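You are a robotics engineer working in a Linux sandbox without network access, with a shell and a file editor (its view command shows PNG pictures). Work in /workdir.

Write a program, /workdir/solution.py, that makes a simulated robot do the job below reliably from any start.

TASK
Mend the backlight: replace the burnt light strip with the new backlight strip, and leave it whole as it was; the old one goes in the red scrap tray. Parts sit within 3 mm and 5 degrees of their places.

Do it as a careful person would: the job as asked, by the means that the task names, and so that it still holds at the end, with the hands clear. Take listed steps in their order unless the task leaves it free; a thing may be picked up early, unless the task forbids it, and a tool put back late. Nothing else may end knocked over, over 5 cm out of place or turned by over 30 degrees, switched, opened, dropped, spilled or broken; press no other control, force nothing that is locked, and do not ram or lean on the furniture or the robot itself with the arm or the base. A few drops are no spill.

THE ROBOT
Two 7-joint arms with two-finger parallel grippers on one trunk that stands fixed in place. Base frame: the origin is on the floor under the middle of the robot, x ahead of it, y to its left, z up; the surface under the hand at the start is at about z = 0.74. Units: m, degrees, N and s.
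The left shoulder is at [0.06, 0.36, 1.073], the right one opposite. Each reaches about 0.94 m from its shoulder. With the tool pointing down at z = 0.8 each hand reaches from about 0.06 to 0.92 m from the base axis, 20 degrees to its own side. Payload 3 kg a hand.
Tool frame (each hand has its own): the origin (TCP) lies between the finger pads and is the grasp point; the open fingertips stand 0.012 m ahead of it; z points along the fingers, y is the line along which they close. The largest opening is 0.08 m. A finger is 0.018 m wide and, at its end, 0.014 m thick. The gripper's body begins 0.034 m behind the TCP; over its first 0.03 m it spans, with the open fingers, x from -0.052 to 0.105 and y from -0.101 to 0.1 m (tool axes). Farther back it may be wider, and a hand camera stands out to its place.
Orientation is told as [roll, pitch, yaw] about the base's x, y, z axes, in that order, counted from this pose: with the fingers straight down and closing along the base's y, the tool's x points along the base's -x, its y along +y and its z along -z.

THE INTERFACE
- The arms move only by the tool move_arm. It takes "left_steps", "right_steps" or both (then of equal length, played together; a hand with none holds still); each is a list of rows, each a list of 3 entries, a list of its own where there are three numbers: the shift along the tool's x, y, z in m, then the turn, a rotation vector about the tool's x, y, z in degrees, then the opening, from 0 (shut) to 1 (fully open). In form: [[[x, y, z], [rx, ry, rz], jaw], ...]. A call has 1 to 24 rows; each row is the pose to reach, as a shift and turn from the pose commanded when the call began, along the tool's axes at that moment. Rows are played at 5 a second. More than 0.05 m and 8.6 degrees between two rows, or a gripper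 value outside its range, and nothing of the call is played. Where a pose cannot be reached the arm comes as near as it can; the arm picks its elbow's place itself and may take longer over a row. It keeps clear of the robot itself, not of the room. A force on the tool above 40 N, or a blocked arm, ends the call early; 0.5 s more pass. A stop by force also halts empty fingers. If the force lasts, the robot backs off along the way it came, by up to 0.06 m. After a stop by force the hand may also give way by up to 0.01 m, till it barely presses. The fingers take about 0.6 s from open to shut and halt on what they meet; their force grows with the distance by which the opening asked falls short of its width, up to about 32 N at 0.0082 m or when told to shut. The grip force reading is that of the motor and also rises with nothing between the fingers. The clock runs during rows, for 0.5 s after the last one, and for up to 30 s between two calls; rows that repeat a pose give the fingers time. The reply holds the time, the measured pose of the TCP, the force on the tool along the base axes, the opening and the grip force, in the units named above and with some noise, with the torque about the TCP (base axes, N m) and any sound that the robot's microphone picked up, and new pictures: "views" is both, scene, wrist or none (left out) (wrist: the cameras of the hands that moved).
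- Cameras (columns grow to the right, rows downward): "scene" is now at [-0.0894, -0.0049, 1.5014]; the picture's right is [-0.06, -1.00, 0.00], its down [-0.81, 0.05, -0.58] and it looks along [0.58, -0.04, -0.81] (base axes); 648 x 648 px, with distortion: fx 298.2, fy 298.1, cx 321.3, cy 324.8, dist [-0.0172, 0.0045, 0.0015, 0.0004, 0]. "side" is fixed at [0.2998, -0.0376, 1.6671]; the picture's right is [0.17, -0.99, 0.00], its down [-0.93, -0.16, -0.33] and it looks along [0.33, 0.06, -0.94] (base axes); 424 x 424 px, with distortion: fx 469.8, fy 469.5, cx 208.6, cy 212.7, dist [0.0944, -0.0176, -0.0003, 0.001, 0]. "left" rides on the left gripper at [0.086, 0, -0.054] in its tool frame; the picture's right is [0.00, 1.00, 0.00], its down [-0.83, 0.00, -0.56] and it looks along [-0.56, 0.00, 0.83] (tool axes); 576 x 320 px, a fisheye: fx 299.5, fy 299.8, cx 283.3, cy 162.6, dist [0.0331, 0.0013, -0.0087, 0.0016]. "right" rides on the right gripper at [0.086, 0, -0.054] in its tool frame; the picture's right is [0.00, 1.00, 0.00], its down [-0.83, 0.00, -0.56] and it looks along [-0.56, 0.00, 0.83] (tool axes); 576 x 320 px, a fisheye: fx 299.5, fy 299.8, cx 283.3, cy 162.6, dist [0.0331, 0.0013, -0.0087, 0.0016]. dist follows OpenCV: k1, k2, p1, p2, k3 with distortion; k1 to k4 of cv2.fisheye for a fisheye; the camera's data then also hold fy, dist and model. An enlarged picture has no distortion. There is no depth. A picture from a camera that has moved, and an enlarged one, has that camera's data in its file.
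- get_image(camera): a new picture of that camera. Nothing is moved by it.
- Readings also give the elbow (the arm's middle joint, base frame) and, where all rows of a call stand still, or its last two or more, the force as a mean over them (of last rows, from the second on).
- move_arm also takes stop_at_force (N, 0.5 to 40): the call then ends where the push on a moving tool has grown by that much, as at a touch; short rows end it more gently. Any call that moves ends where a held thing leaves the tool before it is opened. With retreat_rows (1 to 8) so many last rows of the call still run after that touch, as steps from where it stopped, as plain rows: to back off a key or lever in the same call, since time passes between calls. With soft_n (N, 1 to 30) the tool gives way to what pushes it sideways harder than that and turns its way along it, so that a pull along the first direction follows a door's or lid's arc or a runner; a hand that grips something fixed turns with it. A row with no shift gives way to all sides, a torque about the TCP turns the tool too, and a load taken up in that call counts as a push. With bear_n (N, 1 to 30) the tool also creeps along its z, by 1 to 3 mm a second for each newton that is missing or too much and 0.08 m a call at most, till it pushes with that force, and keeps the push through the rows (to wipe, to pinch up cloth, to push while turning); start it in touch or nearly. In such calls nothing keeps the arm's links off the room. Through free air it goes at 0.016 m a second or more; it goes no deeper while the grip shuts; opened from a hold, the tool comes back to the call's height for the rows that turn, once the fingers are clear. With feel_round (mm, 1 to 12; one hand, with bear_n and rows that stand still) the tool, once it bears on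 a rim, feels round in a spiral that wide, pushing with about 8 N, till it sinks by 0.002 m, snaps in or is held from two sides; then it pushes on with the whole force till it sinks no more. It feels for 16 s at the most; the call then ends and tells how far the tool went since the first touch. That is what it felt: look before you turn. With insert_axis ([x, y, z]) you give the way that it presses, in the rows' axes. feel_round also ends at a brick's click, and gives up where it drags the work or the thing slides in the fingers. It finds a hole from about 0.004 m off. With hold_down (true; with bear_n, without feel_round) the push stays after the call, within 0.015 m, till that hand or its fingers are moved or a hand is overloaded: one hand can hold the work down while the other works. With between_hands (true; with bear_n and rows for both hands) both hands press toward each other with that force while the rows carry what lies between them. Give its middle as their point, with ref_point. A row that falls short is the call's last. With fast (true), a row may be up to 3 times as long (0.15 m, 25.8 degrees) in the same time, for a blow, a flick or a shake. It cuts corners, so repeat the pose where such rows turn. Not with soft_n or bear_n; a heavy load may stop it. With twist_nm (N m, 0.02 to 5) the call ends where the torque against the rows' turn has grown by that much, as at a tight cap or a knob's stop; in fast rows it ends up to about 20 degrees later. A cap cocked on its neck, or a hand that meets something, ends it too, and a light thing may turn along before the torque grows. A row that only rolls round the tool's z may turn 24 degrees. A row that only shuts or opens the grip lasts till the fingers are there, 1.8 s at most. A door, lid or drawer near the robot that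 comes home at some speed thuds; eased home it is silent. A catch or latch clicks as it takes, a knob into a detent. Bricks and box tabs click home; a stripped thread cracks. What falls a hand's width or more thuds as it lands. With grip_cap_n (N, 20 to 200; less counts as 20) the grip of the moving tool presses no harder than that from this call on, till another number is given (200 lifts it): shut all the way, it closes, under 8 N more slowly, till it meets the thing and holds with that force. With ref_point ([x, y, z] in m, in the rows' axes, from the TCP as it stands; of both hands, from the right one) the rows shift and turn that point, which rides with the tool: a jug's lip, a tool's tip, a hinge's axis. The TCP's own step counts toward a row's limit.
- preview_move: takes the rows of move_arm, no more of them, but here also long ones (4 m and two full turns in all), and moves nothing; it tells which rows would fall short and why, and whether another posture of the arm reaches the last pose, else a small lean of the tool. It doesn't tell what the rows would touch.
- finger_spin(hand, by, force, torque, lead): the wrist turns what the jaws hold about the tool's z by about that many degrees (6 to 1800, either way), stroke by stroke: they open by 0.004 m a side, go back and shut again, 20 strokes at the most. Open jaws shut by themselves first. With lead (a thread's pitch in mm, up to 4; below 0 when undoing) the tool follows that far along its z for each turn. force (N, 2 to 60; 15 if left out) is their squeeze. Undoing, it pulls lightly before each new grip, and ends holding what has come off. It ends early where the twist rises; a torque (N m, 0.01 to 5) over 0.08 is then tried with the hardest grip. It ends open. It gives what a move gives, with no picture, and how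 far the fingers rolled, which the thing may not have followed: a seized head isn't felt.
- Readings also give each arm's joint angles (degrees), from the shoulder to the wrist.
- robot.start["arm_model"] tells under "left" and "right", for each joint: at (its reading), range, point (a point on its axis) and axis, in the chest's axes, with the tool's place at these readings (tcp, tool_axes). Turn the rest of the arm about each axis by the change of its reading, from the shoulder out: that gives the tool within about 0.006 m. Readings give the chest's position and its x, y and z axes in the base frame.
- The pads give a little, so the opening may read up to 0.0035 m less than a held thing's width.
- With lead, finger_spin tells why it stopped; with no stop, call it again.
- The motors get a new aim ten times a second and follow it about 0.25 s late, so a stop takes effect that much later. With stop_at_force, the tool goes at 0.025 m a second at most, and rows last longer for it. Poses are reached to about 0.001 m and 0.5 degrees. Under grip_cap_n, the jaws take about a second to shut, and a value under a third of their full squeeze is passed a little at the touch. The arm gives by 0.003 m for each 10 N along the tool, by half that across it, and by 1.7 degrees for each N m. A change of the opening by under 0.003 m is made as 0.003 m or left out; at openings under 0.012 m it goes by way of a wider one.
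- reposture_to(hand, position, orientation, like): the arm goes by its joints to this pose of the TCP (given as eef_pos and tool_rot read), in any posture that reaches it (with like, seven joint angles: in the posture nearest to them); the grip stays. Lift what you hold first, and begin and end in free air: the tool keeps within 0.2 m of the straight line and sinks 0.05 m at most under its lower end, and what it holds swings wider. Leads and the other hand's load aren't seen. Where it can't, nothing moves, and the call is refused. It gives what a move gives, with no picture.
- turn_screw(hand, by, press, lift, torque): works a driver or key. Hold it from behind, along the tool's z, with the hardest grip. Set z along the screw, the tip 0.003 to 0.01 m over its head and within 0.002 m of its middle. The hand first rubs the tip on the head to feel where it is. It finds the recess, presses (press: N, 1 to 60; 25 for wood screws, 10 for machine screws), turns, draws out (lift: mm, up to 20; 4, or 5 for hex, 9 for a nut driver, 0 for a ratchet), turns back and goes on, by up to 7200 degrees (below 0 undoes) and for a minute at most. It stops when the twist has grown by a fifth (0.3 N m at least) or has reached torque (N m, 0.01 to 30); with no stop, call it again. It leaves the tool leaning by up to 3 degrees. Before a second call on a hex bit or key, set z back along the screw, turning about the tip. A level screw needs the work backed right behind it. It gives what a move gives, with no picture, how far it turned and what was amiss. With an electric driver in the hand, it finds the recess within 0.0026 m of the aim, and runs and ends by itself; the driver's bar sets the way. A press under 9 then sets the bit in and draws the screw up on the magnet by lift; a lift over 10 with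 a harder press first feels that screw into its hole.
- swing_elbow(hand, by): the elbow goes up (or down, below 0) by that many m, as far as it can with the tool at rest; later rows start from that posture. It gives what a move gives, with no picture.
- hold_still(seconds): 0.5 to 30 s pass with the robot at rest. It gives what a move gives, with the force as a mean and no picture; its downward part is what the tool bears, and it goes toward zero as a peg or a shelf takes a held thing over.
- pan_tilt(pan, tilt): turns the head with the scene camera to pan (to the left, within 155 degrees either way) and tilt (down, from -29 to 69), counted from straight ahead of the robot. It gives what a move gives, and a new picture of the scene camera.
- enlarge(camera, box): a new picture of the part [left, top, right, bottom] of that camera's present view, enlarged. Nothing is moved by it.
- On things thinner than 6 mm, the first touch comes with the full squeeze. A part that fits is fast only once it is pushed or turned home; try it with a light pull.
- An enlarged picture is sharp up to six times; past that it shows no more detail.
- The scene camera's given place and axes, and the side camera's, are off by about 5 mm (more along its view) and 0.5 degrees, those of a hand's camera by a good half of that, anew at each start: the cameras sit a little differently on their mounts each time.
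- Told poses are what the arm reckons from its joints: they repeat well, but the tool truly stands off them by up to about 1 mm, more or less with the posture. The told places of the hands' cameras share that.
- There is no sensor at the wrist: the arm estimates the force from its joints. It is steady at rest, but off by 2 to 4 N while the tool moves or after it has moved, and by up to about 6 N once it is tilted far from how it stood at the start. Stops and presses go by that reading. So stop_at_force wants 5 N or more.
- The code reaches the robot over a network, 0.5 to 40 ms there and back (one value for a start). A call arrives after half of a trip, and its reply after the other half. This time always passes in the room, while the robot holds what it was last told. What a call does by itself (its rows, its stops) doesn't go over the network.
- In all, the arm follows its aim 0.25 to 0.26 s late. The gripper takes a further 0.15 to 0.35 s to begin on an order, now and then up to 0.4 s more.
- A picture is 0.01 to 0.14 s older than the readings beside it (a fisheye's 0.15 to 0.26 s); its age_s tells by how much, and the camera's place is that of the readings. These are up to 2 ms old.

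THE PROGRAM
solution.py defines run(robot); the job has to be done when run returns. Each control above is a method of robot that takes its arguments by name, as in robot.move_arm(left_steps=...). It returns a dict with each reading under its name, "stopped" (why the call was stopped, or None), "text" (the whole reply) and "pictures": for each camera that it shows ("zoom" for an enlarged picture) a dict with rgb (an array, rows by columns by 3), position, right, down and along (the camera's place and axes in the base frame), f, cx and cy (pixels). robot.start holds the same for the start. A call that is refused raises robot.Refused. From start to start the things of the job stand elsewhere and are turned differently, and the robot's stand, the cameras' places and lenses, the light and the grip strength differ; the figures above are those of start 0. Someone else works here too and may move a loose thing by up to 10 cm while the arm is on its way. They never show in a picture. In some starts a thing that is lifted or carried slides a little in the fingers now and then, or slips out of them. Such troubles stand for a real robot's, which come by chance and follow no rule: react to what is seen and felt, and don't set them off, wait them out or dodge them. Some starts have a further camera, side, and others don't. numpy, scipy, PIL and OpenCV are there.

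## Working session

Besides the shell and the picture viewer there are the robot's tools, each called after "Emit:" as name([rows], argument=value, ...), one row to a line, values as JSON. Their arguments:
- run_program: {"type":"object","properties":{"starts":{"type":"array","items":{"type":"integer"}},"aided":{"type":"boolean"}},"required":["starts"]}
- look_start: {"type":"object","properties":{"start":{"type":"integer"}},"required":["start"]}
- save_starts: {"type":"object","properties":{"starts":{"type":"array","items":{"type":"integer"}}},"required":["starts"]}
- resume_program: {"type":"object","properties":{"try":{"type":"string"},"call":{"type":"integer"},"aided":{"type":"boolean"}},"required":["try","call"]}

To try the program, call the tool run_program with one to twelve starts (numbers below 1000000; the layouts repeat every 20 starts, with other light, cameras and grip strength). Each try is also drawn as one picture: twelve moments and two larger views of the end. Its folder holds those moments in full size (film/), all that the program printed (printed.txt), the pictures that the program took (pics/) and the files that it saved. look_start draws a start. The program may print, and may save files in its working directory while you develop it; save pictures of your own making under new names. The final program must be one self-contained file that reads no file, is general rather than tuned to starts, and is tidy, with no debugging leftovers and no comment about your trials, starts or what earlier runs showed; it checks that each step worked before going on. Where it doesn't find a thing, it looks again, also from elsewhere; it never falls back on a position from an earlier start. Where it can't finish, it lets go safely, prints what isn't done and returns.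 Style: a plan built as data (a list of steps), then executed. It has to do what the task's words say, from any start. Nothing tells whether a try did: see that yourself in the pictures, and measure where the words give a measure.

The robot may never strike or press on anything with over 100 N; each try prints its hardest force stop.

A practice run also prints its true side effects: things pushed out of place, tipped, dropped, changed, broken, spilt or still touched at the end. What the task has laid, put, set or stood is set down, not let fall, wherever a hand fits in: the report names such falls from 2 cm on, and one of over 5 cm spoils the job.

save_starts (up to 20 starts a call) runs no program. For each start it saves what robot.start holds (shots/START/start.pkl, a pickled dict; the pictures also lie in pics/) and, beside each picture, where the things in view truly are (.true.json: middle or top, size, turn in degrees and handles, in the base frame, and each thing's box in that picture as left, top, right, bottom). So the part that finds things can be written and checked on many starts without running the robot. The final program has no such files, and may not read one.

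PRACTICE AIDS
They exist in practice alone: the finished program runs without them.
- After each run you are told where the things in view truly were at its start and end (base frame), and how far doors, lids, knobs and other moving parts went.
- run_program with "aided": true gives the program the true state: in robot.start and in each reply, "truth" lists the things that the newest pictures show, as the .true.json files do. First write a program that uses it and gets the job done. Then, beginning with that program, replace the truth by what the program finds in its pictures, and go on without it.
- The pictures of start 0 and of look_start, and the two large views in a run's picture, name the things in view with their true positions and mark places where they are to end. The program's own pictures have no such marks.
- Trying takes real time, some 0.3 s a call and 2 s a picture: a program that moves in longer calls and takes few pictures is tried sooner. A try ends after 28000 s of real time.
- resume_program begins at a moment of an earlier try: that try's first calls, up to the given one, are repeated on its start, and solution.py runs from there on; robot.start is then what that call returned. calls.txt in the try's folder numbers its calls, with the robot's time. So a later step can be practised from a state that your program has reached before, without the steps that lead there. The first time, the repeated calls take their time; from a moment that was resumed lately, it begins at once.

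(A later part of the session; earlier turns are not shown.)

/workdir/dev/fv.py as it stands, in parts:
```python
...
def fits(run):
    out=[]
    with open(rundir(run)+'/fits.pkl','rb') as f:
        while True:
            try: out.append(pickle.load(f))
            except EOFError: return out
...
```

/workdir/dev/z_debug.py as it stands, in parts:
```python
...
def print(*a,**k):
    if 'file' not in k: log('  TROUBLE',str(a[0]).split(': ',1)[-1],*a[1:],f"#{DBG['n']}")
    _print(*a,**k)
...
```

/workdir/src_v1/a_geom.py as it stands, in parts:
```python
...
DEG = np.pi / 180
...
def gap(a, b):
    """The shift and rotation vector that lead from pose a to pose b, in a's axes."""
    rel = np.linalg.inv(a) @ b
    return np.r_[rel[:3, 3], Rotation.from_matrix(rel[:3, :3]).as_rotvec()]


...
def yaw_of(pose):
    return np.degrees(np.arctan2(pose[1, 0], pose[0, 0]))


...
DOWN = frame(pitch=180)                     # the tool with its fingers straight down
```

```bash
cd /workdir && sed -n 1,290p src/g_job.py
```

```text
# ---------------------------------------------------------------- the parts

@dataclass
class Kind:
    """What parts of one kind have in common. Lengths in m."""
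    shape: Shape
    width: float            # between the fingers
    entry: float            # how high over its seat it first meets the pan
    snap: float             # the hardest push that may be needed to snap it on; 0 if it is only laid in
    viewpoint: np.ndarray   # the tool's pose for a close look, in the axes of its grip
    play: np.ndarray        # how far it may sit off its usual place in the fingers, if the hand's camera can tell
    pecks: list             # shifts along its x and y, in mm, to try when it misses its seat


ACROSS = [(0, 0), (0, 0), (1, 0), (-1, 0)]
AROUND = [(0, 0), (0, 1.2), (0, -1.2), (1.2, 0), (-1.2, 0)]
LONG = Kind(LONG_BAR, 0.012, 0.009, 38, frame(0.08, 0, -0.06), spread_of(0.5, 0.1, 0.3, 1.5, 0.5, roll=0.2), ACROSS)
SHORT = Kind(SHORT_BAR, 0.012, 0.009, 38, frame(0.02, 0, -0.05), spread_of(0.5, 2, 0.3, 1.5, 0.5, roll=0.2), ACROSS)
SHEET = Kind(DIFFUSER, 0.004, 0.014, 0, frame(-0.04, 0, -0.06), None, AROUND)
PIN_CAP = Kind(CAP, 0.0125, 0.0065, 16, frame(0, 0, -0.05), None, AROUND)
LIGHT = Kind(STRIP, 0.0165, 0.008, 0, frame(0.02, 0, -0.05), spread_of(0.5, 1.5, 1.5, 1.5, 0.5, roll=0.5), AROUND)


@dataclass(eq=False)
class Part:
    name: str
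    kind: Kind
    arm: Arm                    # the arm that handles it
    grip: np.ndarray            # the tool's pose in the part's axes
    seat: np.ndarray = None     # its pose in the pan's axes
    park: np.ndarray = None     # where it waits, in the axes of the pan as first found
    hold: tuple = None          # where the other hand holds the pan down meanwhile: x, y, z
    offset: float = 0.0         # how far from its grip it is pulled off, to leave room for that hand
    pose: np.ndarray = None     # where it lies; None while it is seated or carried
    in_hand: np.ndarray = None  # its pose in the tool's axes while it is carried
    astray: bool = False        # whether it has to be searched for


def grip_for(arm, x, y, z):
    """A grip across a part's x, with the camera on the arm's own side. y counts toward that side."""
    return frame(x, y * arm.out, z, -90 * arm.out) @ DOWN


# ---------------------------------------------------------------- the job

BOARD = 0.748               # about how high the board is, till it has been felt
RESTS = 0.010               # the new strip's foot over the board
CARRY = 0.049               # a carried part's foot over the board: just clear of the closed pan
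CLEAR = 0.085               # an empty hand over the board
OPEN = 0.024                # the fingers on their way to a part
LOOKOUTS = [(0, 0, 90), (0, 0, 0), (0, 0.25, 0), (0, -0.25, 0), (0, 0.5, 0), (0, -0.5, 0)]


class Job:
    def __init__(self, robot):
        self.link = Link(robot)
        self.left, self.right = left, right = self.link.arms
        self.pan = self.bench = self.tray = frame(0.6, 0, BOARD)
        self.bars = [
            Part('right rim bar', SHORT, right, grip_for(right, 0, 0, 0.0127), frame(0, -0.15125, 0.0313, -90),
                 frame(-0.125, -0.39), (0, 0.005, 0.0285)),
            Part('left rim bar', SHORT, left, grip_for(left, 0, 0, 0.0127), frame(0, 0.15125, 0.0313, 90),
                 frame(-0.144, 0.09), (0, -0.005, 0.0285)),
            Part('near rim bar', LONG, right, grip_for(right, 0, 0, 0.0127), frame(-0.09125, 0, 0.0313),
                 frame(-0.144, -0.14), (-0.04, 0.065, 0.0285), 0.065),
            Part('far rim bar', LONG, right, grip_for(right, 0, 0, 0.0127), frame(0.09125, 0, 0.0313),
                 frame(-0.182, -0.03), (0.03, 0.065, 0.0285), 0.065)]
        self.diffuser = Part('diffuser', SHEET, right, grip_for(right, -0.0895, 0, 0.0152), frame(z=0.027), frame(0.04, -0.34))
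        self.caps = [Part('left support pin', PIN_CAP, left, grip_for(left, 0, 0, 0.013), park=frame(-0.182, 0.16)),
                     Part('right support pin', PIN_CAP, right, grip_for(right, 0, 0, 0.013), park=frame(-0.098, -0.23))]
        self.burnt = Part('burnt strip', LIGHT, left, grip_for(left, 0, 0.026, 0.0085))
        self.new = Part('new strip', LIGHT, left, self.burnt.grip)
        self.parts = self.bars + [self.diffuser] + self.caps + [self.burnt, self.new]
        self.row = None

    # ---- what stands where

    @property
    def board(self):
        return self.bench[2, 3]

    def other(self, arm):
        return self.right if arm is self.left else self.left

    def seated(self, part):
        return part.pose is None and part.in_hand is None and part.seat is not None

    def place_of(self, part):
        if part.in_hand is not None:
            return part.arm.pose @ part.in_hand
        return self.pan @ part.seat if self.seated(part) else part.pose

    def placed(self, *but):
        """The parts whose place is known, as a list of (shape, pose)."""
        places = [(part, self.place_of(part)) for part in self.parts if part not in but and not part.astray]
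        return [(part.kind.shape, pose) for part, pose in places if pose is not None]

    def fittings(self, shape, places):
        """What stays in the other rows of the open pan: a shape at some (y, z) of each, in the pan's axes."""
        rows = [] if self.seated(self.diffuser) else [x for x in ROWS if x != self.row]
        return [(shape, frame(x * MM, y * MM, z * MM)) for x in rows for y, z in places]

    def fit_pan(self, arm, view, spread):
        """Measure the pan by its edges and by those of its bars and pins; tells whether it showed."""
        bars = [bar for bar in self.bars if self.seated(bar)]
        group = [(PAN, np.eye(4))] + [(bar.kind.shape, bar.seat) for bar in bars] + self.fittings(CAP, [(y, 11) for y in PINS])
        pose, support = fit(view, group, self.pan, spread, self.placed(*bars))
        if support > 0.7:
            self.pan = level(pose, arm.board)
        return support > 0.7

    def fit_part(self, part, view, guess, spread):
        return fit(view, [(part.kind.shape, np.eye(4))], guess, spread, self.placed(part) + [(PAN, self.pan)])

    # ---- looking

    def over_pan(self, arm, x, y, z, turn=90):
        """A tool pose in the pan's axes. y counts toward the arm's side; turn brings the camera round to that side."""
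        return self.pan @ frame(x, y * arm.out, z, -turn * arm.out) @ DOWN

    def go_home(self, arm):
        home = self.bench @ frame(-0.02, 0.32 * arm.out, 0.17, -90 * arm.out) @ DOWN
        if norm(gap(arm.aim, home)) > 0.02:
            arm.travel(home, self.board + CLEAR)
            arm.swing(home)

    def overlook(self, arm, place, turn):
        """A view of a place from high above: by this arm, or by the other one if the place is well on that side."""
        if (place[1, 3] - self.bench[1, 3]) * arm.out < -0.15:
            arm = self.other(arm)
        self.go_home(self.other(arm))
        goal = frame(*place[:2, 3], self.board + 0.28, -turn * arm.out) @ frame(-0.05) @ DOWN
        goal[0, 3] = min(goal[0, 3], self.bench[0, 3] + 0.05)
        reach = goal[:2, 3] - arm.shoulder[:2]
        goal[:2, 3] = arm.shoulder[:2] + reach * np.clip(norm(reach), 0.35, 0.72) / norm(reach)
        arm.travel(goal, self.board + CLEAR)
        return arm.look()

    def search(self, shape, arm, near, blockers):
        """Look for a shape from above, first where it should be, then elsewhere. Gives the view and the pose, or None."""
        for x, y, turn in LOOKOUTS:
            centre = frame(x, y) @ near
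            for _ in range(2):
                view = self.overlook(arm, centre, turn)
                pose, score = spot(view, shape, centre, blockers)
                if score < 0.25 or norm(gap(centre, pose)[:2]) < 0.04:
                    break
                centre = frame(*pose[:3, 3], yaw_of(near))
            if score > 0.5:
                return view, plug_ahead(view, pose) if shape is STRIP else pose
        return None

    def locate(self, name, shape, arm, near):
        """The view in which a thing that must be there was found, and its pose."""
        found = self.search(shape, arm, near, [])
        if not found:
            raise Trouble(f'the {name} is not to be seen')
        return found

    def guesses(self, part):
        """The poses in which a part that is astray may lie."""
        shape = part.kind.shape
        strips = [(other, self.pan @ pose) for other, pose in self.fittings(STRIP, [(0, 9)])]
        caps = [(other, self.pan @ pose) for other, pose in self.fittings(CAP, [(y, 11) for y in PINS])]
        supports = self.placed(part) + [(PAN, self.pan), (TRAY, self.tray)] + strips + caps
        believed = part.pose if part.pose[2, 3] < self.board + RESTS + 0.002 else settle(shape, part.pose, supports, self.board)
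        found = self.search(shape, part.arm, level(believed), self.placed(part) + caps)
        if not found:
            return [believed]
        view, seen = found
        ray, poses = seen[:3, 3] - view.eye, [seen]
        for height in self.board + np.array([0, 0.015, 0.03, 0.045]):
            rest = settle(shape, frame(*ray * (height - seen[2, 3]) / ray[2]) @ seen, supports, self.board)
            if abs(rest[2, 3] - height) < 0.012:
                poses.append(rest)
        return poses

    def take_turn(self, arm):
        """Send the other arm away, and measure the pan with this one."""
        self.pan, self.bench = level(self.pan, arm.board), level(self.bench, arm.board)
        x, y, turn = (-0.025, 0.065, 45) if self.seated(self.diffuser) else (0, 0.11, 90)
        for _ in range(3):
            self.go_home(self.other(arm))
            arm.travel(self.over_pan(arm, x, y, 0.125, turn), self.board + CLEAR)
            if self.fit_pan(arm, arm.look(), spread_of(3, 3, 0.2, 0.03, 1.2)):
                return
            view, self.pan = self.locate('pan', PAN, arm, self.pan)
            self.fit_pan(arm, view, spread_of(6, 6, 0.2, 0.03, 2))
        raise Trouble('the pan cannot be measured')

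    # ---- handling one part

    def grip_on(self, part):
        return part.grip @ frame(part.offset if self.seated(part) else 0)

    def close_on(self, part):
        """Come down on a part that is under the open hand, and grip it."""
        arm, grip = part.arm, self.place_of(part) @ self.grip_on(part)
        arm.glide(raised(grip, 0.022))
        if arm.touch(grip, 10, 0.025) and arm.pose[2, 3] > grip[2, 3] + 0.007:
            raise Trouble(f'something is in the way of gripping the {part.name}')
        arm.set_jaws(0)
        if abs(arm.width - part.kind.width) > 0.002:
            raise Trouble(f'the {part.name} is not between the fingers')

    def take_along(self, part, gripped_at):
        """From now on the gripped part rides with the hand."""
        grip = self.grip_on(part)
        x, _, z = gap(self.place_of(part) @ grip, gripped_at)[:3]
        part.in_hand, part.pose, part.astray = inv(grip @ frame(x, 0, z)), None, False

    def rest_on_pan(self, arm, x, y, z):
        """Touch the pan with shut fingers, leaning toward the shoulder for reach. Gives the push read in free air."""
        place = self.pan @ frame(x, y, z + 0.0128)
        away = (place[:3, 3] - arm.shoulder) * [1, 1, 0]
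        lean = np.cross(away / norm(away), [0, 0, 1]) * np.interp(norm(away), [0.6, 0.8], [7, 12]) * DEG
        goal = frame(*place[:3, 3]) @ nudge(np.r_[0, 0, 0, lean]) @ frame(yaw=yaw_of(place) - 90 * arm.out) @ DOWN
        arm.opening = 0
        arm.swing(frame(0, 0.06 * arm.out, 0.08) @ goal)
        arm.glide(raised(goal, 0.03))
        arm.glide(raised(goal, 0.006), 0.06, rest=2)
        free = arm.push
        if not arm.touch(raised(goal, -0.006), 6):
            raise Trouble('there is nothing to hold down')
        return free

    def pull_off(self, part):
        """Pull a gripped push fit off the pan, while the other hand holds that down as hard as it needs."""
        arm, helper = part.arm, self.other(part.arm)
        unloaded = self.rest_on_pan(helper, *part.hold)
        gripped_at, start, free = arm.pose, arm.pose[2, 3], arm.push
        self.link.sounds = ''
        for _ in range(45):
            rise, pull, press = arm.pose[2, 3] - start, free - arm.push, helper.push - unloaded
            if 'pop' in self.link.sounds or rise > 0.008 and pull < 3:
                self.take_along(part, gripped_at)
                helper.move(raised(helper.pose, 0.02), 0.05, bump=True)
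                return self.go_home(helper)
            if rise > 0.018:
                break
            if press < 8 or rise > 0.0015 and press < min(2 * pull + 6, 32):
                helper.move(raised(helper.aim, -0.001), 0.01, rest=2, bump=True)
            else:
                arm.move(raised(arm.aim, 0.001), 0.005, rest=1, bump=True)
        arm.move(raised(arm.aim, start - arm.aim[2, 3]), 0.015)
        raise Trouble(f'the {part.name} does not come off')

    def take_out(self, part):
        """Grip a seated part, and free it."""
        arm = part.arm
        self.take_turn(arm)
        arm.opening = OPEN
        above = raised(self.place_of(part) @ self.grip_on(part), 0.08)
        if part.kind.snap:
            arm.swing(above)
            self.close_on(part)
            self.pull_off(part)
        else:
            arm.travel(above, self.board + CLEAR)
            self.close_on(part)
            self.take_along(part, arm.pose)

    def pick_up(self, part):
        """Measure where a loose part lies, and grip it."""
        arm = part.arm
        guesses = self.guesses(part) if part.astray else [part.pose]
        turn = 0.01 if part.kind is PIN_CAP else 1.5
        spread = spread_of(4, 4, 3, turn, turn, roll=0.1) if part.astray else spread_of(3, 3, 0.2, 0.1, turn)
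        self.go_home(self.other(arm))
        arm.opening = OPEN
        arm.travel(level(max(guesses, key=lambda pose: pose[2, 3])) @ part.grip @ part.kind.viewpoint, self.board + CLEAR)
        view = arm.look()
        pose, support = max((self.fit_part(part, view, guess, spread) for guess in guesses), key=lambda result: result[1])
        rough, part.astray = part.astray, True
        if support < 0.5:
            raise Trouble(f'the {part.name} is not where it was')
        part.pose = pose if rough else level(pose)
        self.close_on(part)
        if part.park is None:
            part.park = inv(self.bench) @ level(part.pose)
        self.take_along(part, arm.pose)

    def check_hold(self, part):
        """Make sure that a carried part is still in the fingers, and measure how it sits there. Gives the view."""
        view = part.arm.look()
        if part.arm.width < part.kind.width - 0.002:
            raise Trouble(f'the {part.name} has left the fingers')
        if part.kind.play is not None:
```

```bash
cd /workdir && sed -n 290,520p src/g_job.py; cat dev/z_debug.py; cat dev/t15.py; cat dev/x_flat.py
```

```text
        if part.kind.play is not None:
            pose, support = self.fit_part(part, view, self.place_of(part), part.kind.play)
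            if support > 0.5:
                part.in_hand = inv(part.arm.pose) @ pose
        return view

    def bring(self, part, pose, speed=0.1):
        part.arm.glide(pose @ inv(part.in_hand), speed)

    def carry(self, part, goal):
        """Lift a part just clear of the pan and bring it over its goal. Gives the view from there."""
        sag = 0.15 * abs(part.in_hand[0, 3]) if part in self.bars else 0
        height = self.board + CARRY + sag
        here = part.arm.aim @ part.in_hand
        if here[2, 3] < height - 0.002:
            self.bring(part, level(here, height), 0.05)
            self.check_hold(part)
        self.bring(part, level(goal, height))
        return self.check_hold(part)

    def let_go(self, part):
        arm = part.arm
        part.pose, part.in_hand = self.place_of(part), None
        arm.set_jaws(OPEN)
        arm.glide(raised(arm.aim, 0.03), 0.08)

    def set_down(self, part, goal):
        """Lower a carried part to a pose under it till it touches, and let it go."""
        arm = part.arm
        self.bring(part, level(goal, self.board + CARRY - 0.005), 0.05)
        if not arm.touch(raised(goal, 0.008) @ inv(part.in_hand), 10, 0.025):
            arm.touch(raised(goal, -0.012) @ inv(part.in_hand))
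        self.let_go(part)
        part.astray = part.pose[2, 3] > goal[2, 3] + 0.008
        part.pose = level(part.pose, goal[2, 3])

    def push_home(self, part):
        """Press a push fit on till it snaps; tells whether it did."""
        arm = part.arm
        free = arm.push
        for _ in range(14):
            if 'snap' in self.link.sounds or arm.push - free > part.kind.snap:
                break
            if arm.move(raised(arm.aim, -0.0015), 0.008, rest=1, bump=True)['stopped']:
                break
        return 'snap' in self.link.sounds

    def peck(self, part, goal):
        """Lower a carried part to a pose under it; tells whether it went home there."""
        arm, kind = part.arm, part.kind
        self.bring(part, raised(goal, max(kind.entry + 0.007, self.place_of(part)[2, 3] - goal[2, 3] - 0.02)), 0.05)
        self.bring(part, raised(goal, kind.entry + 0.002), 0.015)
        self.link.sounds = ''
        arm.touch(raised(goal, -0.003) @ inv(part.in_hand), 6, 0.007)
        entered = (self.place_of(part) @ part.grip)[2, 3] - (goal @ part.grip)[2, 3] < kind.entry - 0.0025
        return 'snap' in self.link.sounds or entered and (not kind.snap or self.push_home(part))

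    def seat_part(self, part):
        """Bring a carried part into its seat."""
        arm = part.arm
        aside = frame(0.014 * np.sign(inv(part.seat)[0, 3])) if part in self.bars else np.eye(4)
        for x, y in part.kind.pecks:
            view = self.carry(part, self.pan @ part.seat @ aside)
            if part is not self.diffuser and not self.fit_pan(arm, view, spread_of(1, 1, 0.2, 0.03, 0.3)):
                raise Trouble('the pan is not where it was')
            if self.peck(part, self.pan @ part.seat @ frame(x * MM, y * MM)):
                arm.move(raised(arm.aim, arm.pose[2, 3] - arm.aim[2, 3]), 0.02, bump=True)
                self.let_go(part)
                part.pose = None
                return
        raise Trouble(f'the {part.name} does not go into its seat')

    # ---- the steps; each one goes on from whatever state an attempt before it has left

    def survey(self):
        """With the arms aside, find the pan, the tray and the new strip roughly with the head's camera."""
        for arm in (self.left, self.right):
            arm.opening = 0
            arm.glide(frame(0.45, 0.45 * arm.out, 1.0) @ DOWN)
        for pan, tilt in ((0, 50), (-25, 45), (25, 45)):
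            view = View(self.link.call('pan_tilt', pan=pan, tilt=tilt)['pictures']['scene'])
            pose, score = spot(view, PAN, frame(0.6, 0, BOARD), [], 0.5)
            if score > 0.6:
                self.pan = self.bench = pose
                break
        self.tray = spot(view, TRAY, self.pan @ frame(yaw=90), [], 0.55)[0]
        self.new.pose = spot(view, STRIP, self.pan @ frame(z=RESTS, yaw=90), [(PAN, self.pan)], 0.5)[0]

    def calibrate_camera(self, arm):
        """Feel how high the closed pan is, then learn the camera's true place from three views of it."""
        self.pan = self.locate('pan', PAN, arm, self.pan)[1]
        self.go_home(self.other(arm))
        arm.opening = 0
        arm.travel(self.over_pan(arm, -0.02, 0.07, 0.07, 0), self.board + CLEAR)
        if not arm.touch(raised(arm.aim, -0.06), 6):
            raise Trouble('the diffuser is not to be felt')
        self.pan = level(self.pan, arm.pose[2, 3] - 0.0408)
        arm.fix, views = np.eye(4), []
        for x, y, turn in ((-0.04, 0.05, 0), (0, 0.11, 90), (0.03, 0.07, 175)):
            arm.travel(self.over_pan(arm, x, y, 0.15, turn), self.board + CLEAR)
            views.append(arm.look())
        group = [(bar.kind.shape, bar.seat) for bar in self.bars]
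        pose, support = fit(views[1], group, self.pan, spread_of(8, 8, 3, 0.1, 2), [])
        if support < 0.5:
            raise Trouble('the pan is not where it was')
        arm.fix, pose = calibrate(views, group, level(pose, self.pan[2, 3]))
        self.pan = self.bench = level(pose)
        arm.board = self.board
        self.take_turn(arm)

    def find_new_strip(self):
        self.new.pose = self.locate('new strip', STRIP, self.new.arm, level(self.new.pose, self.board + RESTS))[1]

    def set_aside(self, part):
        if self.seated(part):
            self.take_out(part)
        elif part.astray:
            self.pick_up(part)
        if part.in_hand is not None:
            self.carry(part, self.bench @ part.park)
            self.set_down(part, self.bench @ part.park)

    def find_burnt_strip(self):
        """The burnt strip is the one that has yellowed."""
        for turn in (90, 0):
            view = self.overlook(self.left, self.pan, turn)
            tints = [yellowness(view, self.pan, [(x, y, 11) for y in (-84, -78, -72, 16, 26, 36)]) for x in ROWS]
            if max(tints) > np.median(tints) + 0.05:
                break
        else:
            raise Trouble('no strip looks burnt')
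        self.row = x = ROWS[np.argmax(tints)]
        self.burnt.seat = self.new.seat = frame(x * MM, 0, 0.009)
        for cap, y, lens in zip(self.caps, PINS, (-52, 104)):
            cap.seat, cap.hold = frame(x * MM, y * MM, 0.011), (x * MM, lens * MM, 0.0155)

    def scrap(self, part):
        """Lay a part in the tray, and make sure that it lies inside."""
        if part.in_hand is not None:
            self.seat_part(part)
        self.tray = self.locate('tray', TRAY, part.arm, level(self.tray, self.board))[1]
        goal = raised(self.tray, 0.004)
        part.park = inv(self.bench) @ goal
        if self.seated(part):
            self.take_out(part)
        else:
            self.pick_up(part)
        if fit(self.carry(part, goal), [(TRAY, np.eye(4))], self.tray, spread_of(3, 3, 1, 0.1, 1), self.placed())[1] < 0.5:
            raise Trouble('the tray is not where it was')
        self.set_down(part, goal)
        view, self.tray = self.locate('tray', TRAY, part.arm, self.tray)
        pose, score = spot(view, STRIP, raised(self.tray, 0.004), [(STRIP, self.new.pose)])
        ends = apply(inv(self.tray) @ pose, [(0, -0.132, 0), (0, 0.132, 0)])
        if score < 0.4 or np.any(np.abs(ends[:, :2]) > (0.036, 0.152)):
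            part.astray = True
            raise Trouble(f'the {part.name} is not in the tray')

    def put_in(self, part):
        if part.in_hand is not None or part.astray and part.park is not None:
            self.set_aside(part)
        self.take_turn(part.arm)
        self.pick_up(part)
        self.seat_part(part)

    def finish(self):
        """Look the closed pan over, and draw both hands back."""
        self.take_turn(self.right)
        self.go_home(self.right)

    def plan(self):
        """The steps of the job: what each is for, its action and that action's arguments."""
        return ([('find the things', self.survey)]
                + [(f'calibrate the {arm.side} camera', self.calibrate_camera, arm) for arm in (self.right, self.left)]
                + [('find the new strip', self.find_new_strip)]
                + [(f'take off the {part.name}', self.set_aside, part) for part in self.bars + [self.diffuser]]
                + [('find the burnt strip', self.find_burnt_strip)]
                + [(f'take off the {cap.name}', self.set_aside, cap) for cap in self.caps]
                + [('scrap the burnt strip', self.scrap, self.burnt)]
                + [(f'put in the {part.name}', self.put_in, part)
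                   for part in [self.new] + self.caps[::-1] + [self.diffuser] + self.bars[::-1]]
                + [('look the backlight over', self.finish)])

    # ---- when something goes wrong

    def stand_back(self):
        """Note a part that has left the fingers, and lift the hands that carry nothing out of the work."""
        self.link.call('hold_still', seconds=1)
        for part in self.parts:
            if part.in_hand is not None and part.arm.width < part.kind.width - 0.002:
                part.pose, part.in_hand, part.astray = level(self.place_of(part)), None, True
        for arm in (self.left, self.right):
            if not any(part.arm is arm and part.in_hand is not None for part in self.parts):
                if arm.width > 0.002:
                    arm.set_jaws(OPEN)
                arm.rise_to(self.board + CLEAR, 0.1)

    def carry_out(self, name, action, *arguments):
        """Do a step, starting it anew when it goes wrong; tells whether it got done."""
        for attempt in range(6):
            try:
                if attempt:
                    self.stand_back()
                action(*arguments)
                return True
            except Trouble as trouble:
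                print(f'Could not {name}: {trouble}.')
        return False

    def give_up(self):
        """Set down what is held, and draw the hands back."""
        self.stand_back()
        for part in self.parts:
            if part.in_hand is not None:
                self.set_aside(part)
        for arm in (self.left, self.right):
            arm.rise_to(self.board + 2 * CLEAR)


def run(robot):
    job = Job(robot)
    steps = job.plan()
    while steps and job.carry_out(*steps[0]):
        steps.pop(0)
    if steps:
        job.carry_out('let go', job.give_up)
        print('Not done:', '; '.join(name for name, *_ in steps))


# ======================= practice instrumentation (not part of the final program) =======================
import pickle, re, traceback, functools
def log(*a):
    with open('log.txt','a') as f: print(*a,file=f)
def sh(g): return '['+' '.join(f'{v:.1f}' for v in g[:3]*1e3)+' | '+' '.join(f'{v:.2f}' for v in g[3:]/DEG)+']'
DBG={'n':0,'truth':[],'job':None,'seen':{},'fits':0,'spots':0}
TN={'right rim bar':'short','left rim bar':'short','near rim bar':'long','far rim bar':'long','diffuser':'diffuser','left support pin':'pin','right support pin':'pin','burnt strip':'burnt','new strip':'new back','pan':'backlight pan','tray':'red scrap'}
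def true_of(name,pose):
    ts=[t for t in DBG['truth'] if TN.get(name,name) in t['name']]
    if not ts: return None
    return min(ts,key=lambda t:0 if pose is None else norm(np.array(t['centre'][:2])-pose[:2,3]))
def tr(name,pose):
    t=true_of(name,pose)
    if not t or t.get('old'): return ''
    return f"T({(t['centre'][0]-pose[0,3])*1e3:.0f},{(t['centre'][1]-pose[1,3])*1e3:.0f},{(t['foot_top_z'][0]-pose[2,3])*1e3:.0f} yaw {(t['yaw']-yaw_of(pose)+45)%90-45:.0f} tilt {t['tilt']})"
_call=Link.call
def call(self,control,**a):
    DBG['n']+=1
    try: r=_call(self,control,**a)
    except self.robot.Refused as e: log('  REFUSED',control,a.get('hand'),a.get('position'),e); raise
    if r.get('truth'):
        names={t['name'] for t in r['truth']}
        DBG['truth']=r['truth']+[dict(t,old=True) for t in (DBG['truth'] or self.robot.start.get('truth') or []) if t['name'] not in names]
        for t in r['truth']:
            if any(k in t['name'] for k in ('pan','red scrap','leaflet','cloth')):
                v=np.array(t['centre']); o=DBG['seen'].get(t['name'])
                if o is not None and norm(v-o)>0.0065: log('  ## MOVED',t['name'],np.round((v-o)*1e3),t.get('yaw'))
                DBG['seen'][t['name']]=v
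    ex=[l for l in r['text'].split('\n') if not l.startswith(('left_','right_','clock','chest','head ')) and 'joints allow' not in l and 'stops so far' not in l and 'picture' not in l]
    ex=' | '.join(ex)
    if ex and control in('move_arm','reposture_to','hold_still') and ('heard' in ex or control!='hold_still' and 'as much as was asked' not in ex): log(f"  #{DBG['n']} t={r['clock']}",ex[:260])
    with open('trace.txt','a') as f:
        g=self.readings; print(DBG['n'],g['clock'],control,*[(s[0],g[s+'_eef_pos'],g[s+'_tool_rot'],g[s+'_wrist_force'],g[s+'_gripper_width']) for s in ('left','right')],ex[:400],file=f)
    return r
Link.call=call
def vdump(view):
    if not hasattr(view,'png'): view.png=cv2.imencode('.png',view.rgb.astype(np.uint8))[1]
    return dict(n=DBG['n'],png=view.png,told=view.told,pose=view.pose,focal=view.focal,centre=view.centre,model=view.model,dist=view.dist,fingers=[(dict(boxes=s.boxes),p) for s,p in view.fingers],truth=DBG['truth'])
_fit=fit
def fit(view,group,guess,spread,blockers):
    pose,s=_fit(view,group,guess,spread,blockers); DBG['last']=(gap(guess,pose),s,len(Edges(view,group,pose,blockers).points),pose); DBG['fits']+=1
    with open('fits.pkl','ab') as f: pickle.dump(dict(vdump(view),group=[(dict(s.__dict__),p) for s,p in group],guess=guess,spread=spread,blockers=[(dict(boxes=s.boxes),p) for s,p in blockers],result=pose,support=s),f)
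    if group[0][0] is TRAY: log('  tray',lastfit('tray'))
    return pose,s
_spot=spot
def spot(view,shape,near,blockers,reach=0.4):
    pose,s=_spot(view,shape,near,blockers,reach)
    name=[n for n,x in (('pan',PAN),('tray',TRAY),('strip',STRIP),('long',LONG_BAR),('short',SHORT_BAR),('pin',CAP),('diffuser',DIFFUSER)) if x is shape][0]
    with open('spots.pkl','ab') as f: pickle.dump(dict(vdump(view),shape=dict(shape.__dict__),near=near,reach=reach,blockers=[(dict(boxes=s.boxes),p) for s,p in blockers],result=pose,score=s),f)
    log(f"  spot {name} #{DBG['n']} p{DBG['spots']} s={s:.2f} {sh(gap(near,pose))} {tr(name,pose)}"); DBG['spots']+=1
    return pose,s
def wrap(name,after=None,before=None):
    f=getattr(Job,name)
    @functools.wraps(f)
    def g(self,*a,**k):
        if before: before(self,*a)
        r=f(self,*a,**k)
        if after: after(self,r,*a)
        return r
    setattr(Job,name,g)
def lastfit(n): g,s,c,p=DBG['last']; return f"#{DBG['n']} f{DBG['fits']-1} {sh(g)} s={s:.2f}/{c} {tr(n,p)}"
wrap('fit_pan',lambda j,r,arm,*a:log('  pan',arm.side[0],lastfit('pan')))
wrap('fit_part',lambda j,r,p,*a:log('  held' if p.in_hand is not None else '  part',lastfit(p.name),f'w={p.arm.width*1e3:.1f}'))
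wrap('calibrate_camera',lambda j,r,arm:log('  fix',sh(gap(np.eye(4),arm.fix)),'pan',np.round(j.pan[:3,3],4)))
wrap('carry_out',before=lambda j,n,a,*s:log(f"== {a.__name__} {getattr(s[0],'name',getattr(s[0],'side','')) if s else ''} #{DBG['n']} t={j.link.readings['clock']}"))
wrap('let_go',before=lambda j,p:log(f"  let go z={(j.place_of(p)[2,3]-j.board)*1e3:.1f}"))
wrap('check_hold',lambda j,r,p:p.kind.play is None and log('  hold',tr(p.name,j.place_of(p)),f'w={p.arm.width*1e3:.1f}'))
wrap('find_burnt_strip',lambda j,r:log('  ROW',j.row))
wrap('guesses',lambda j,r,p:log('  GUESSES',p.name,[(np.round((inv(j.bench)@g)[:3,3]*1e3).astype(int).tolist(),round(yaw_of(g))) for g in r]))
_yellow=yellowness
def yellowness(*a):
    y=_yellow(*a); log(f'    yellow {y:.2f}'); return y
_peck=Job.peck
def peck(self,part,goal):
    arm=part.arm; touch=arm.touch
    def t(*a,**k):
        r=touch(*a,**k); log('  touch',sh(gap(goal,self.place_of(part))),f'F={arm.push:.0f}'); return r
    arm.touch=t
    try: r=_peck(self,part,goal)
    finally: del arm.touch
    log('  home' if r else '  miss',sh(gap(goal,self.place_of(part))),f'F={arm.push:.0f}'); return r
Job.peck=peck
_pull=Job.pull_off
def pull(self,part):
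    arm=part.arm; h=self.other(arm); f0=arm.push; z0=arm.pose[2,3]; rec=[]; mv=arm.move
    def move(*a,**k):
        rec.append((round(f0-arm.push),round(h.push),round(float(arm.pose[2,3]-z0)*1e3,1))); return mv(*a,**k)
    arm.move=move
    try: _pull(self,part)
    finally: del arm.move; log('  PULL',part.name,'max',max([r[0] for r in rec]+[0]),'last',rec[-2:],'n',len(rec))
Job.pull_off=pull
_print=print
def print(*a,**k):
    if 'file' not in k: log('  TROUBLE',str(a[0]).split(': ',1)[-1],*a[1:],f"#{DBG['n']}")
    _print(*a,**k)
_run=run
def run(robot):
    try: _run(robot); log('END',robot.hold_still(seconds=.5)['clock'])
    except Exception: log('CRASH',traceback.format_exc()[-900:])
import sys,glob,json,re; sys.path.insert(0,'dev')
from fv import *
np.set_printoptions(precision=2,suppress=True,linewidth=150)
for run in sys.argv[1:]:
  R={}
  for l in open(rundir(run)+'/trace.txt'):
    if 'get_image' not in l: continue
    n=int(l.split()[0]); t=[eval(x) for x in re.findall(r"\('[lr]', .*?\)",l)[:2]]; R[n]=t
  seen=set(); rows={0:[],1:[]}
  for d in fits(run):
    if d['n'] in seen or d['n'] not in R: continue
    seen.add(d['n']); tools=[frame(*t[1],*t[2][::-1])@DOWN for t in R[d['n']]]
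    k=int(np.argmin([norm(T[:3,3]-d['told'][:3,3]) for T in tools])); T=tools[k]; rows[k].append((T,d['told']))
  for k in rows:
    A=np.vstack([np.hstack([T[:3,:3],np.eye(3)])[:2][:,[0,1,3,4]] for T,C in rows[k]]); b=np.concatenate([(C[:3,3]-T[:3,3])[:2] for T,C in rows[k]])
    x=np.linalg.lstsq(A,b,rcond=None)[0]; rel=np.array([gap(T,C) for T,C in rows[k]])
    print(run,'lr'[k],len(rows[k]),'mount',x[:2]*1e3,'base',x[2:]*1e3,'res',np.std(A@x-b)*1e3,'z',rel[:,2].mean()*1e3,rel[:,2].std()*1e3,'rot sd',rel[:,3:].std(0)/DEG)
# experiment: pick the burnt strip up again where it lies flat, and seat the last bar 4 mm off along its length
_plan=Job.plan
def plan(self):
    st=_plan(self); k=[i for i,s in enumerate(st) if s[0].startswith('scrap')][0]
    def again(part):
        if not DBG.get('again'): DBG['again']=1; part.astray=True; self.scrap(part)
        elif part.in_hand is not None or part.pose is None or abs((inv(self.tray)@part.pose)[0,3])>.03: self.scrap(part)
        else: part.astray=False
    def skew():
        self.bars[0].seat=self.bars[0].seat; _p=self.peck
        self.peck=lambda part,goal:_p(part,goal@frame(0,0.0045))
    return st[:k+1]+[('again',again,self.burnt)]+st[k+1:-2]+[('skew',skew)]+st[-2:]
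Job.plan=plan
```

```bash
cd /workdir && cat dev/fv.py | head -40; cat > dev/t15.py <<'EOF'
import sys,glob,json,re; sys.path.insert(0,'dev')
from fv import *
np.set_printoptions(precision=2,suppress=True,linewidth=170)
for run in sys.argv[1:]:
  seen=set(); rows=[]
  for d in fits(run):
    if d['n'] in seen or not d['fingers']: continue
    seen.add(d['n']); T=d['fingers'][0][1]; rows.append((d['n'],T,d['told'],d['pose']))
  for n,T,C,P in rows:
    g=gap(T,C); f=gap(C,P)
    print(run,n,'fix',round(f[0]*1e3,1),'tcp',np.round(T[:3,3],3),'yaw',round(yaw_of(T@DOWN)),g[:3]*1e3,g[3:]/DEG)
EOF
python dev/t15.py 24:4 | head -120
```

```text
"""fv.py run f1 f2 ... : overlay of logged fits"""
import sys,glob,pickle,numpy as np,cv2
sys.path.insert(0,'/workdir/dev')
G={}
exec(''.join(open(f).read() for f in sorted(glob.glob('/workdir/src/*.py'))),G); globals().update(G)
def rundir(run):
    r,_,st=str(run).partition(':'); return glob.glob(f'/workdir/runs/{int(r):03d}_start{st or chr(42)}')[0]
def fits(run):
    out=[]
    with open(rundir(run)+'/fits.pkl','rb') as f:
        while True:
            try: out.append(pickle.load(f))
            except EOFError: return out
def view_of(d):
    v=View.__new__(View); v.rgb=cv2.imdecode(d['png'],1).astype(np.float32)
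    v.fingers=[(Shape(**s),p) for s,p in d.get('fingers',[])]
    for k in('told','pose','focal','centre','model','dist'): setattr(v,k,d[k])
    return v
def group_of(d): return [(Shape(**s),p) for s,p in d['group']]
def blockers_of(d): return [(Shape(**s),p) for s,p in d['blockers']]
def overlay(v,items,box=None,scale=2,gain=1.0):
    im=np.clip(255*(v.rgb/255)**(1/gain),0,255).astype(np.uint8)
    if box is None: box=(0,0,im.shape[1],im.shape[0])
    im=cv2.resize(im[box[1]:box[3],box[0]:box[2]],None,fx=scale,fy=scale,interpolation=cv2.INTER_CUBIC)
    for group,pose,bl in items:
        e=Edges(v,group,pose,bl); px=e.runs[:,4].copy(); e.match(1.5); ok=(e.weights>0.4)&(abs(e.misses(pose))<1)
        for p,o in zip(px,ok):
            q=((p-box[:2]+.5)*scale-.5)*16
            cv2.circle(im,(int(q[0]),int(q[1])),24,(0,255,0) if o else (255,0,0),-1,cv2.LINE_AA,4)
    return im
def sheet(ims,cols):
    h=max(i.shape[0] for i in ims); w=max(i.shape[1] for i in ims); rows=-(-len(ims)//cols)
    S=np.zeros((rows*h,cols*w,3),np.uint8)
    for k,i in enumerate(ims): S[k//cols*h:k//cols*h+i.shape[0],k%cols*w:k%cols*w+i.shape[1]]=i
    cv2.imwrite('/workdir/v/a.png',S[...,::-1])
def sh(g): return '['+' '.join(f'{v:.1f}' for v in g[:3]*1e3)+' | '+' '.join(f'{v:.2f}' for v in g[3:]/DEG)+']'
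if __name__=='__main__':
    F=fits(sys.argv[1]); ims=[]; box=None; scale=1.2; cols=2; gain=1
    for a in sys.argv[2:]:
        if '=' in a: exec(a); continue
24:4 21 fix 0.0 tcp [ 0.55 -0.25  0.9 ] yaw 90 [ 85.7    0.15 -54.3 ] [-26.89 -26.69  87.11]
24:4 24 fix -1.4 tcp [ 0.52 -0.2   0.87] yaw 45 [ 85.87   0.36 -54.2 ] [-26.76 -26.66  87.11]
24:4 42 fix 0.0 tcp [ 0.55 -0.03  0.9 ] yaw -90 [ 87.1   -0.45 -55.45] [-26.78 -26.9   87.05]
24:4 45 fix 0.3 tcp [ 0.52 -0.07  0.87] yaw -45 [ 87.14  -0.1  -55.2 ] [-26.69 -26.8   87.04]
24:4 53 fix -1.4 tcp [ 0.52 -0.2   0.87] yaw 46 [ 85.89   0.56 -54.  ] [-26.73 -26.69  87.03]
24:4 77 fix -1.4 tcp [ 0.55 -0.29  0.81] yaw 0 [ 86.     0.55 -54.35] [-26.62 -26.77  87.04]
24:4 80 fix -1.4 tcp [ 0.42 -0.53  0.81] yaw 90 [ 86.05   0.05 -53.96] [-26.84 -26.77  87.07]
24:4 91 fix 0.3 tcp [ 0.52 -0.07  0.87] yaw -45 [ 87.16   0.06 -55.25] [-26.69 -26.82  86.99]
24:4 120 fix 0.3 tcp [0.55 0.01 0.81] yaw 0 [ 87.1    0.95 -55.25] [-26.66 -26.76  87.09]
24:4 123 fix 0.3 tcp [ 0.4  -0.05  0.81] yaw -89 [ 86.88  -0.68 -55.29] [-26.77 -26.88  87.01]
24:4 134 fix -1.4 tcp [ 0.52 -0.2   0.87] yaw 45 [ 86.03   0.27 -54.25] [-26.75 -26.67  87.09]
24:4 170 fix -1.4 tcp [ 0.46 -0.2   0.82] yaw 90 [ 86.    -0.05 -54.3 ] [-26.87 -26.63  87.12]
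24:4 173 fix -1.4 tcp [ 0.4  -0.34  0.82] yaw 91 [ 85.8    0.1  -53.85] [-26.88 -26.69  87.05]
24:4 182 fix -1.4 tcp [ 0.52 -0.2   0.87] yaw 45 [ 85.82   0.44 -54.2 ] [-26.77 -26.68  87.07]
24:4 205 fix -1.4 tcp [ 0.64 -0.2   0.82] yaw 90 [ 85.71   0.11 -53.95] [-26.86 -26.69  87.14]
24:4 208 fix -1.4 tcp [ 0.37 -0.23  0.82] yaw 90 [ 85.9    0.24 -53.9 ] [-26.89 -26.71  87.15]
24:4 217 fix -1.4 tcp [ 0.52 -0.2   0.88] yaw 45 [ 85.75   0.33 -54.1 ] [-26.7  -26.68  87.05]
24:4 241 fix 0.3 tcp [ 0.55 -0.03  0.87] yaw -90 [ 86.6   -0.75 -55.15] [-26.77 -26.89  87.06]
24:4 280 fix -1.4 tcp [ 0.55 -0.25  0.87] yaw 90 [ 85.9   -0.05 -54.3 ] [-26.8  -26.71  87.08]
24:4 322 fix 0.3 tcp [ 0.55 -0.03  0.87] yaw -90 [ 86.91  -0.66 -55.15] [-26.7  -26.89  87.  ]
24:4 329 fix 0.3 tcp [ 0.54 -0.11  0.81] yaw -90 [ 87.    -0.84 -55.25] [-26.8  -26.89  87.04]
24:4 332 fix 0.3 tcp [0.49 0.2  0.81] yaw 0 [ 87.11   0.74 -54.9 ] [-26.72 -26.76  87.04]
24:4 351 fix 0.3 tcp [0.47 0.2  0.81] yaw 0 [ 87.1    0.84 -55.19] [-26.69 -26.78  87.07]
24:4 357 fix 0.3 tcp [0.49 0.2  0.81] yaw 0 [ 86.99   0.45 -54.99] [-26.75 -26.71  87.03]
24:4 360 fix 0.3 tcp [0.49 0.19 0.81] yaw 0 [ 86.89   0.75 -54.59] [-26.75 -26.7   87.04]
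24:4 372 fix 0.3 tcp [ 0.55 -0.03  0.87] yaw -89 [ 86.6  -0.5 -55.1] [-26.69 -26.94  87.08]
24:4 376 fix 0.3 tcp [0.47 0.09 0.82] yaw 0 [ 86.89   0.71 -55.3 ] [-26.72 -26.73  87.06]
24:4 382 fix 0.3 tcp [0.49 0.09 0.81] yaw 0 [ 86.99   1.01 -55.05] [-26.74 -26.76  87.11]
24:4 385 fix 0.3 tcp [ 0.54 -0.11  0.81] yaw -89 [ 86.83  -0.69 -54.9 ] [-26.73 -26.83  86.99]
24:4 391 fix 0.3 tcp [ 0.54 -0.11  0.81] yaw -89 [ 86.83  -0.59 -55.  ] [-26.72 -26.84  86.98]
24:4 394 fix 0.3 tcp [ 0.54 -0.11  0.81] yaw -89 [ 86.83  -0.59 -54.9 ] [-26.73 -26.84  86.99]
24:4 400 fix 0.3 tcp [ 0.54 -0.11  0.81] yaw -90 [ 86.72  -1.05 -55.3 ] [-26.79 -26.85  87.02]
24:4 403 fix 0.3 tcp [ 0.54 -0.11  0.81] yaw -89 [ 87.02  -0.75 -55.41] [-26.71 -26.9   86.99]
24:4 409 fix 0.3 tcp [ 0.54 -0.12  0.81] yaw -90 [ 86.92  -0.74 -55.21] [-26.78 -26.84  87.01]
24:4 412 fix 0.3 tcp [ 0.54 -0.11  0.81] yaw -90 [ 86.82  -0.74 -55.1 ] [-26.79 -26.86  87.  ]
24:4 424 fix -1.4 tcp [ 0.54 -0.25  0.87] yaw 90 [ 85.91   0.24 -54.25] [-26.83 -26.64  87.07]
24:4 428 fix -1.4 tcp [ 0.45 -0.37  0.81] yaw 91 [ 85.51   0.45 -53.75] [-26.83 -26.73  87.09]
24:4 442 fix -1.4 tcp [ 0.46 -0.45  0.81] yaw 91 [ 85.61   0.18 -54.1 ] [-26.87 -26.67  87.11]
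24:4 460 fix -1.4 tcp [ 0.54 -0.25  0.87] yaw 90 [ 85.8    0.31 -54.1 ] [-26.85 -26.71  87.13]
24:4 464 fix -1.4 tcp [ 0.45 -0.37  0.81] yaw 90 [ 85.9   -0.19 -54.  ] [-26.82 -26.69  87.14]
24:4 473 fix -1.4 tcp [ 0.55 -0.17  0.81] yaw 90 [ 85.71   0.16 -54.15] [-26.88 -26.66  87.09]
24:4 482 fix -1.4 tcp [ 0.54 -0.17  0.81] yaw 90 [ 85.91   0.26 -54.15] [-26.9  -26.67  87.1 ]
24:4 491 fix -1.4 tcp [ 0.54 -0.17  0.81] yaw 90 [ 85.61  -0.09 -54.15] [-26.9  -26.64  87.08]
24:4 500 fix -1.4 tcp [ 0.54 -0.17  0.81] yaw 90 [ 85.71   0.16 -54.15] [-26.88 -26.64  87.08]
24:4 517 fix 0.3 tcp [ 0.54 -0.03  0.87] yaw -90 [ 86.8   -0.85 -55.4 ] [-26.77 -26.85  87.05]
24:4 521 fix 0.3 tcp [0.36 0.02 0.81] yaw -90 [ 86.79  -0.94 -55.  ] [-26.72 -26.86  87.04]
24:4 530 fix 0.3 tcp [ 0.54 -0.06  0.81] yaw -90 [ 86.99  -0.74 -54.84] [-26.81 -26.92  87.04]
24:4 548 fix -1.4 tcp [ 0.54 -0.25  0.87] yaw 90 [ 85.79   0.04 -53.75] [-26.89 -26.68  87.1 ]
24:4 552 fix -1.4 tcp [ 0.5  -0.44  0.82] yaw 90 [ 85.59   0.24 -54.15] [-26.88 -26.65  87.1 ]
24:4 571 fix -1.4 tcp [ 0.52 -0.21  0.87] yaw 45 [ 85.96   0.17 -54.25] [-26.82 -26.68  87.07]
24:4 575 fix -1.4 tcp [ 0.37 -0.25  0.82] yaw 90 [ 85.69   0.04 -54.2 ] [-26.81 -26.7   87.06]
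24:4 581 fix -1.4 tcp [ 0.37 -0.17  0.81] yaw 90 [ 85.69   0.2  -54.  ] [-26.86 -26.73  87.06]
24:4 584 fix -1.4 tcp [ 0.62 -0.14  0.81] yaw 90 [ 85.72   0.35 -54.45] [-26.82 -26.72  87.09]
24:4 598 fix -1.4 tcp [ 0.52 -0.21  0.87] yaw 45 [ 86.17   0.18 -54.15] [-26.81 -26.67  87.06]
24:4 602 fix -1.4 tcp [ 0.4  -0.36  0.82] yaw 90 [ 85.71   0.05 -54.25] [-26.8  -26.67  87.12]
24:4 608 fix -1.4 tcp [ 0.4  -0.28  0.81] yaw 90 [ 85.8    0.35 -54.15] [-26.83 -26.69  87.1 ]
24:4 611 fix -1.4 tcp [ 0.47 -0.14  0.81] yaw 90 [ 85.63   0.19 -54.35] [-26.77 -26.69  87.11]
24:4 629 fix 0.3 tcp [ 0.52 -0.08  0.87] yaw -45 [ 87.61  -0.01 -55.  ] [-26.66 -26.85  87.07]
24:4 633 fix 0.3 tcp [ 0.4  -0.03  0.81] yaw -90 [ 87.01  -0.4  -55.25] [-26.75 -26.92  87.01]
24:4 639 fix 0.3 tcp [ 0.4  -0.05  0.81] yaw -90 [ 86.8   -0.8  -55.25] [-26.72 -26.89  87.03]
24:4 642 fix 0.3 tcp [ 0.54 -0.    0.81] yaw 0 [ 87.07   0.65 -55.14] [-26.76 -26.76  87.05]
24:4 662 fix -1.4 tcp [ 0.52 -0.2   0.87] yaw 46 [ 86.12   0.61 -54.1 ] [-26.8  -26.74  87.04]
24:4 666 fix -1.4 tcp [ 0.42 -0.55  0.81] yaw 90 [ 86.01   0.06 -54.1 ] [-26.84 -26.77  87.12]
24:4 672 fix -1.4 tcp [ 0.42 -0.53  0.81] yaw 90 [ 85.9    0.16 -54.15] [-26.93 -26.69  87.1 ]
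24:4 675 fix -1.4 tcp [ 0.54 -0.28  0.81] yaw 0 [ 86.13   0.4  -54.05] [-26.71 -26.72  87.1 ]
24:4 692 fix -1.4 tcp [ 0.55 -0.29  0.81] yaw 0 [ 86.54   0.41 -54.11] [-26.75 -26.77  87.06]
24:4 695 fix -1.4 tcp [ 0.54 -0.28  0.81] yaw 0 [ 86.24   0.35 -54.14] [-26.69 -26.74  87.08]
24:4 710 fix -1.4 tcp [ 0.52 -0.21  0.87] yaw 45 [ 86.17   0.72 -53.95] [-26.77 -26.75  87.12]
```

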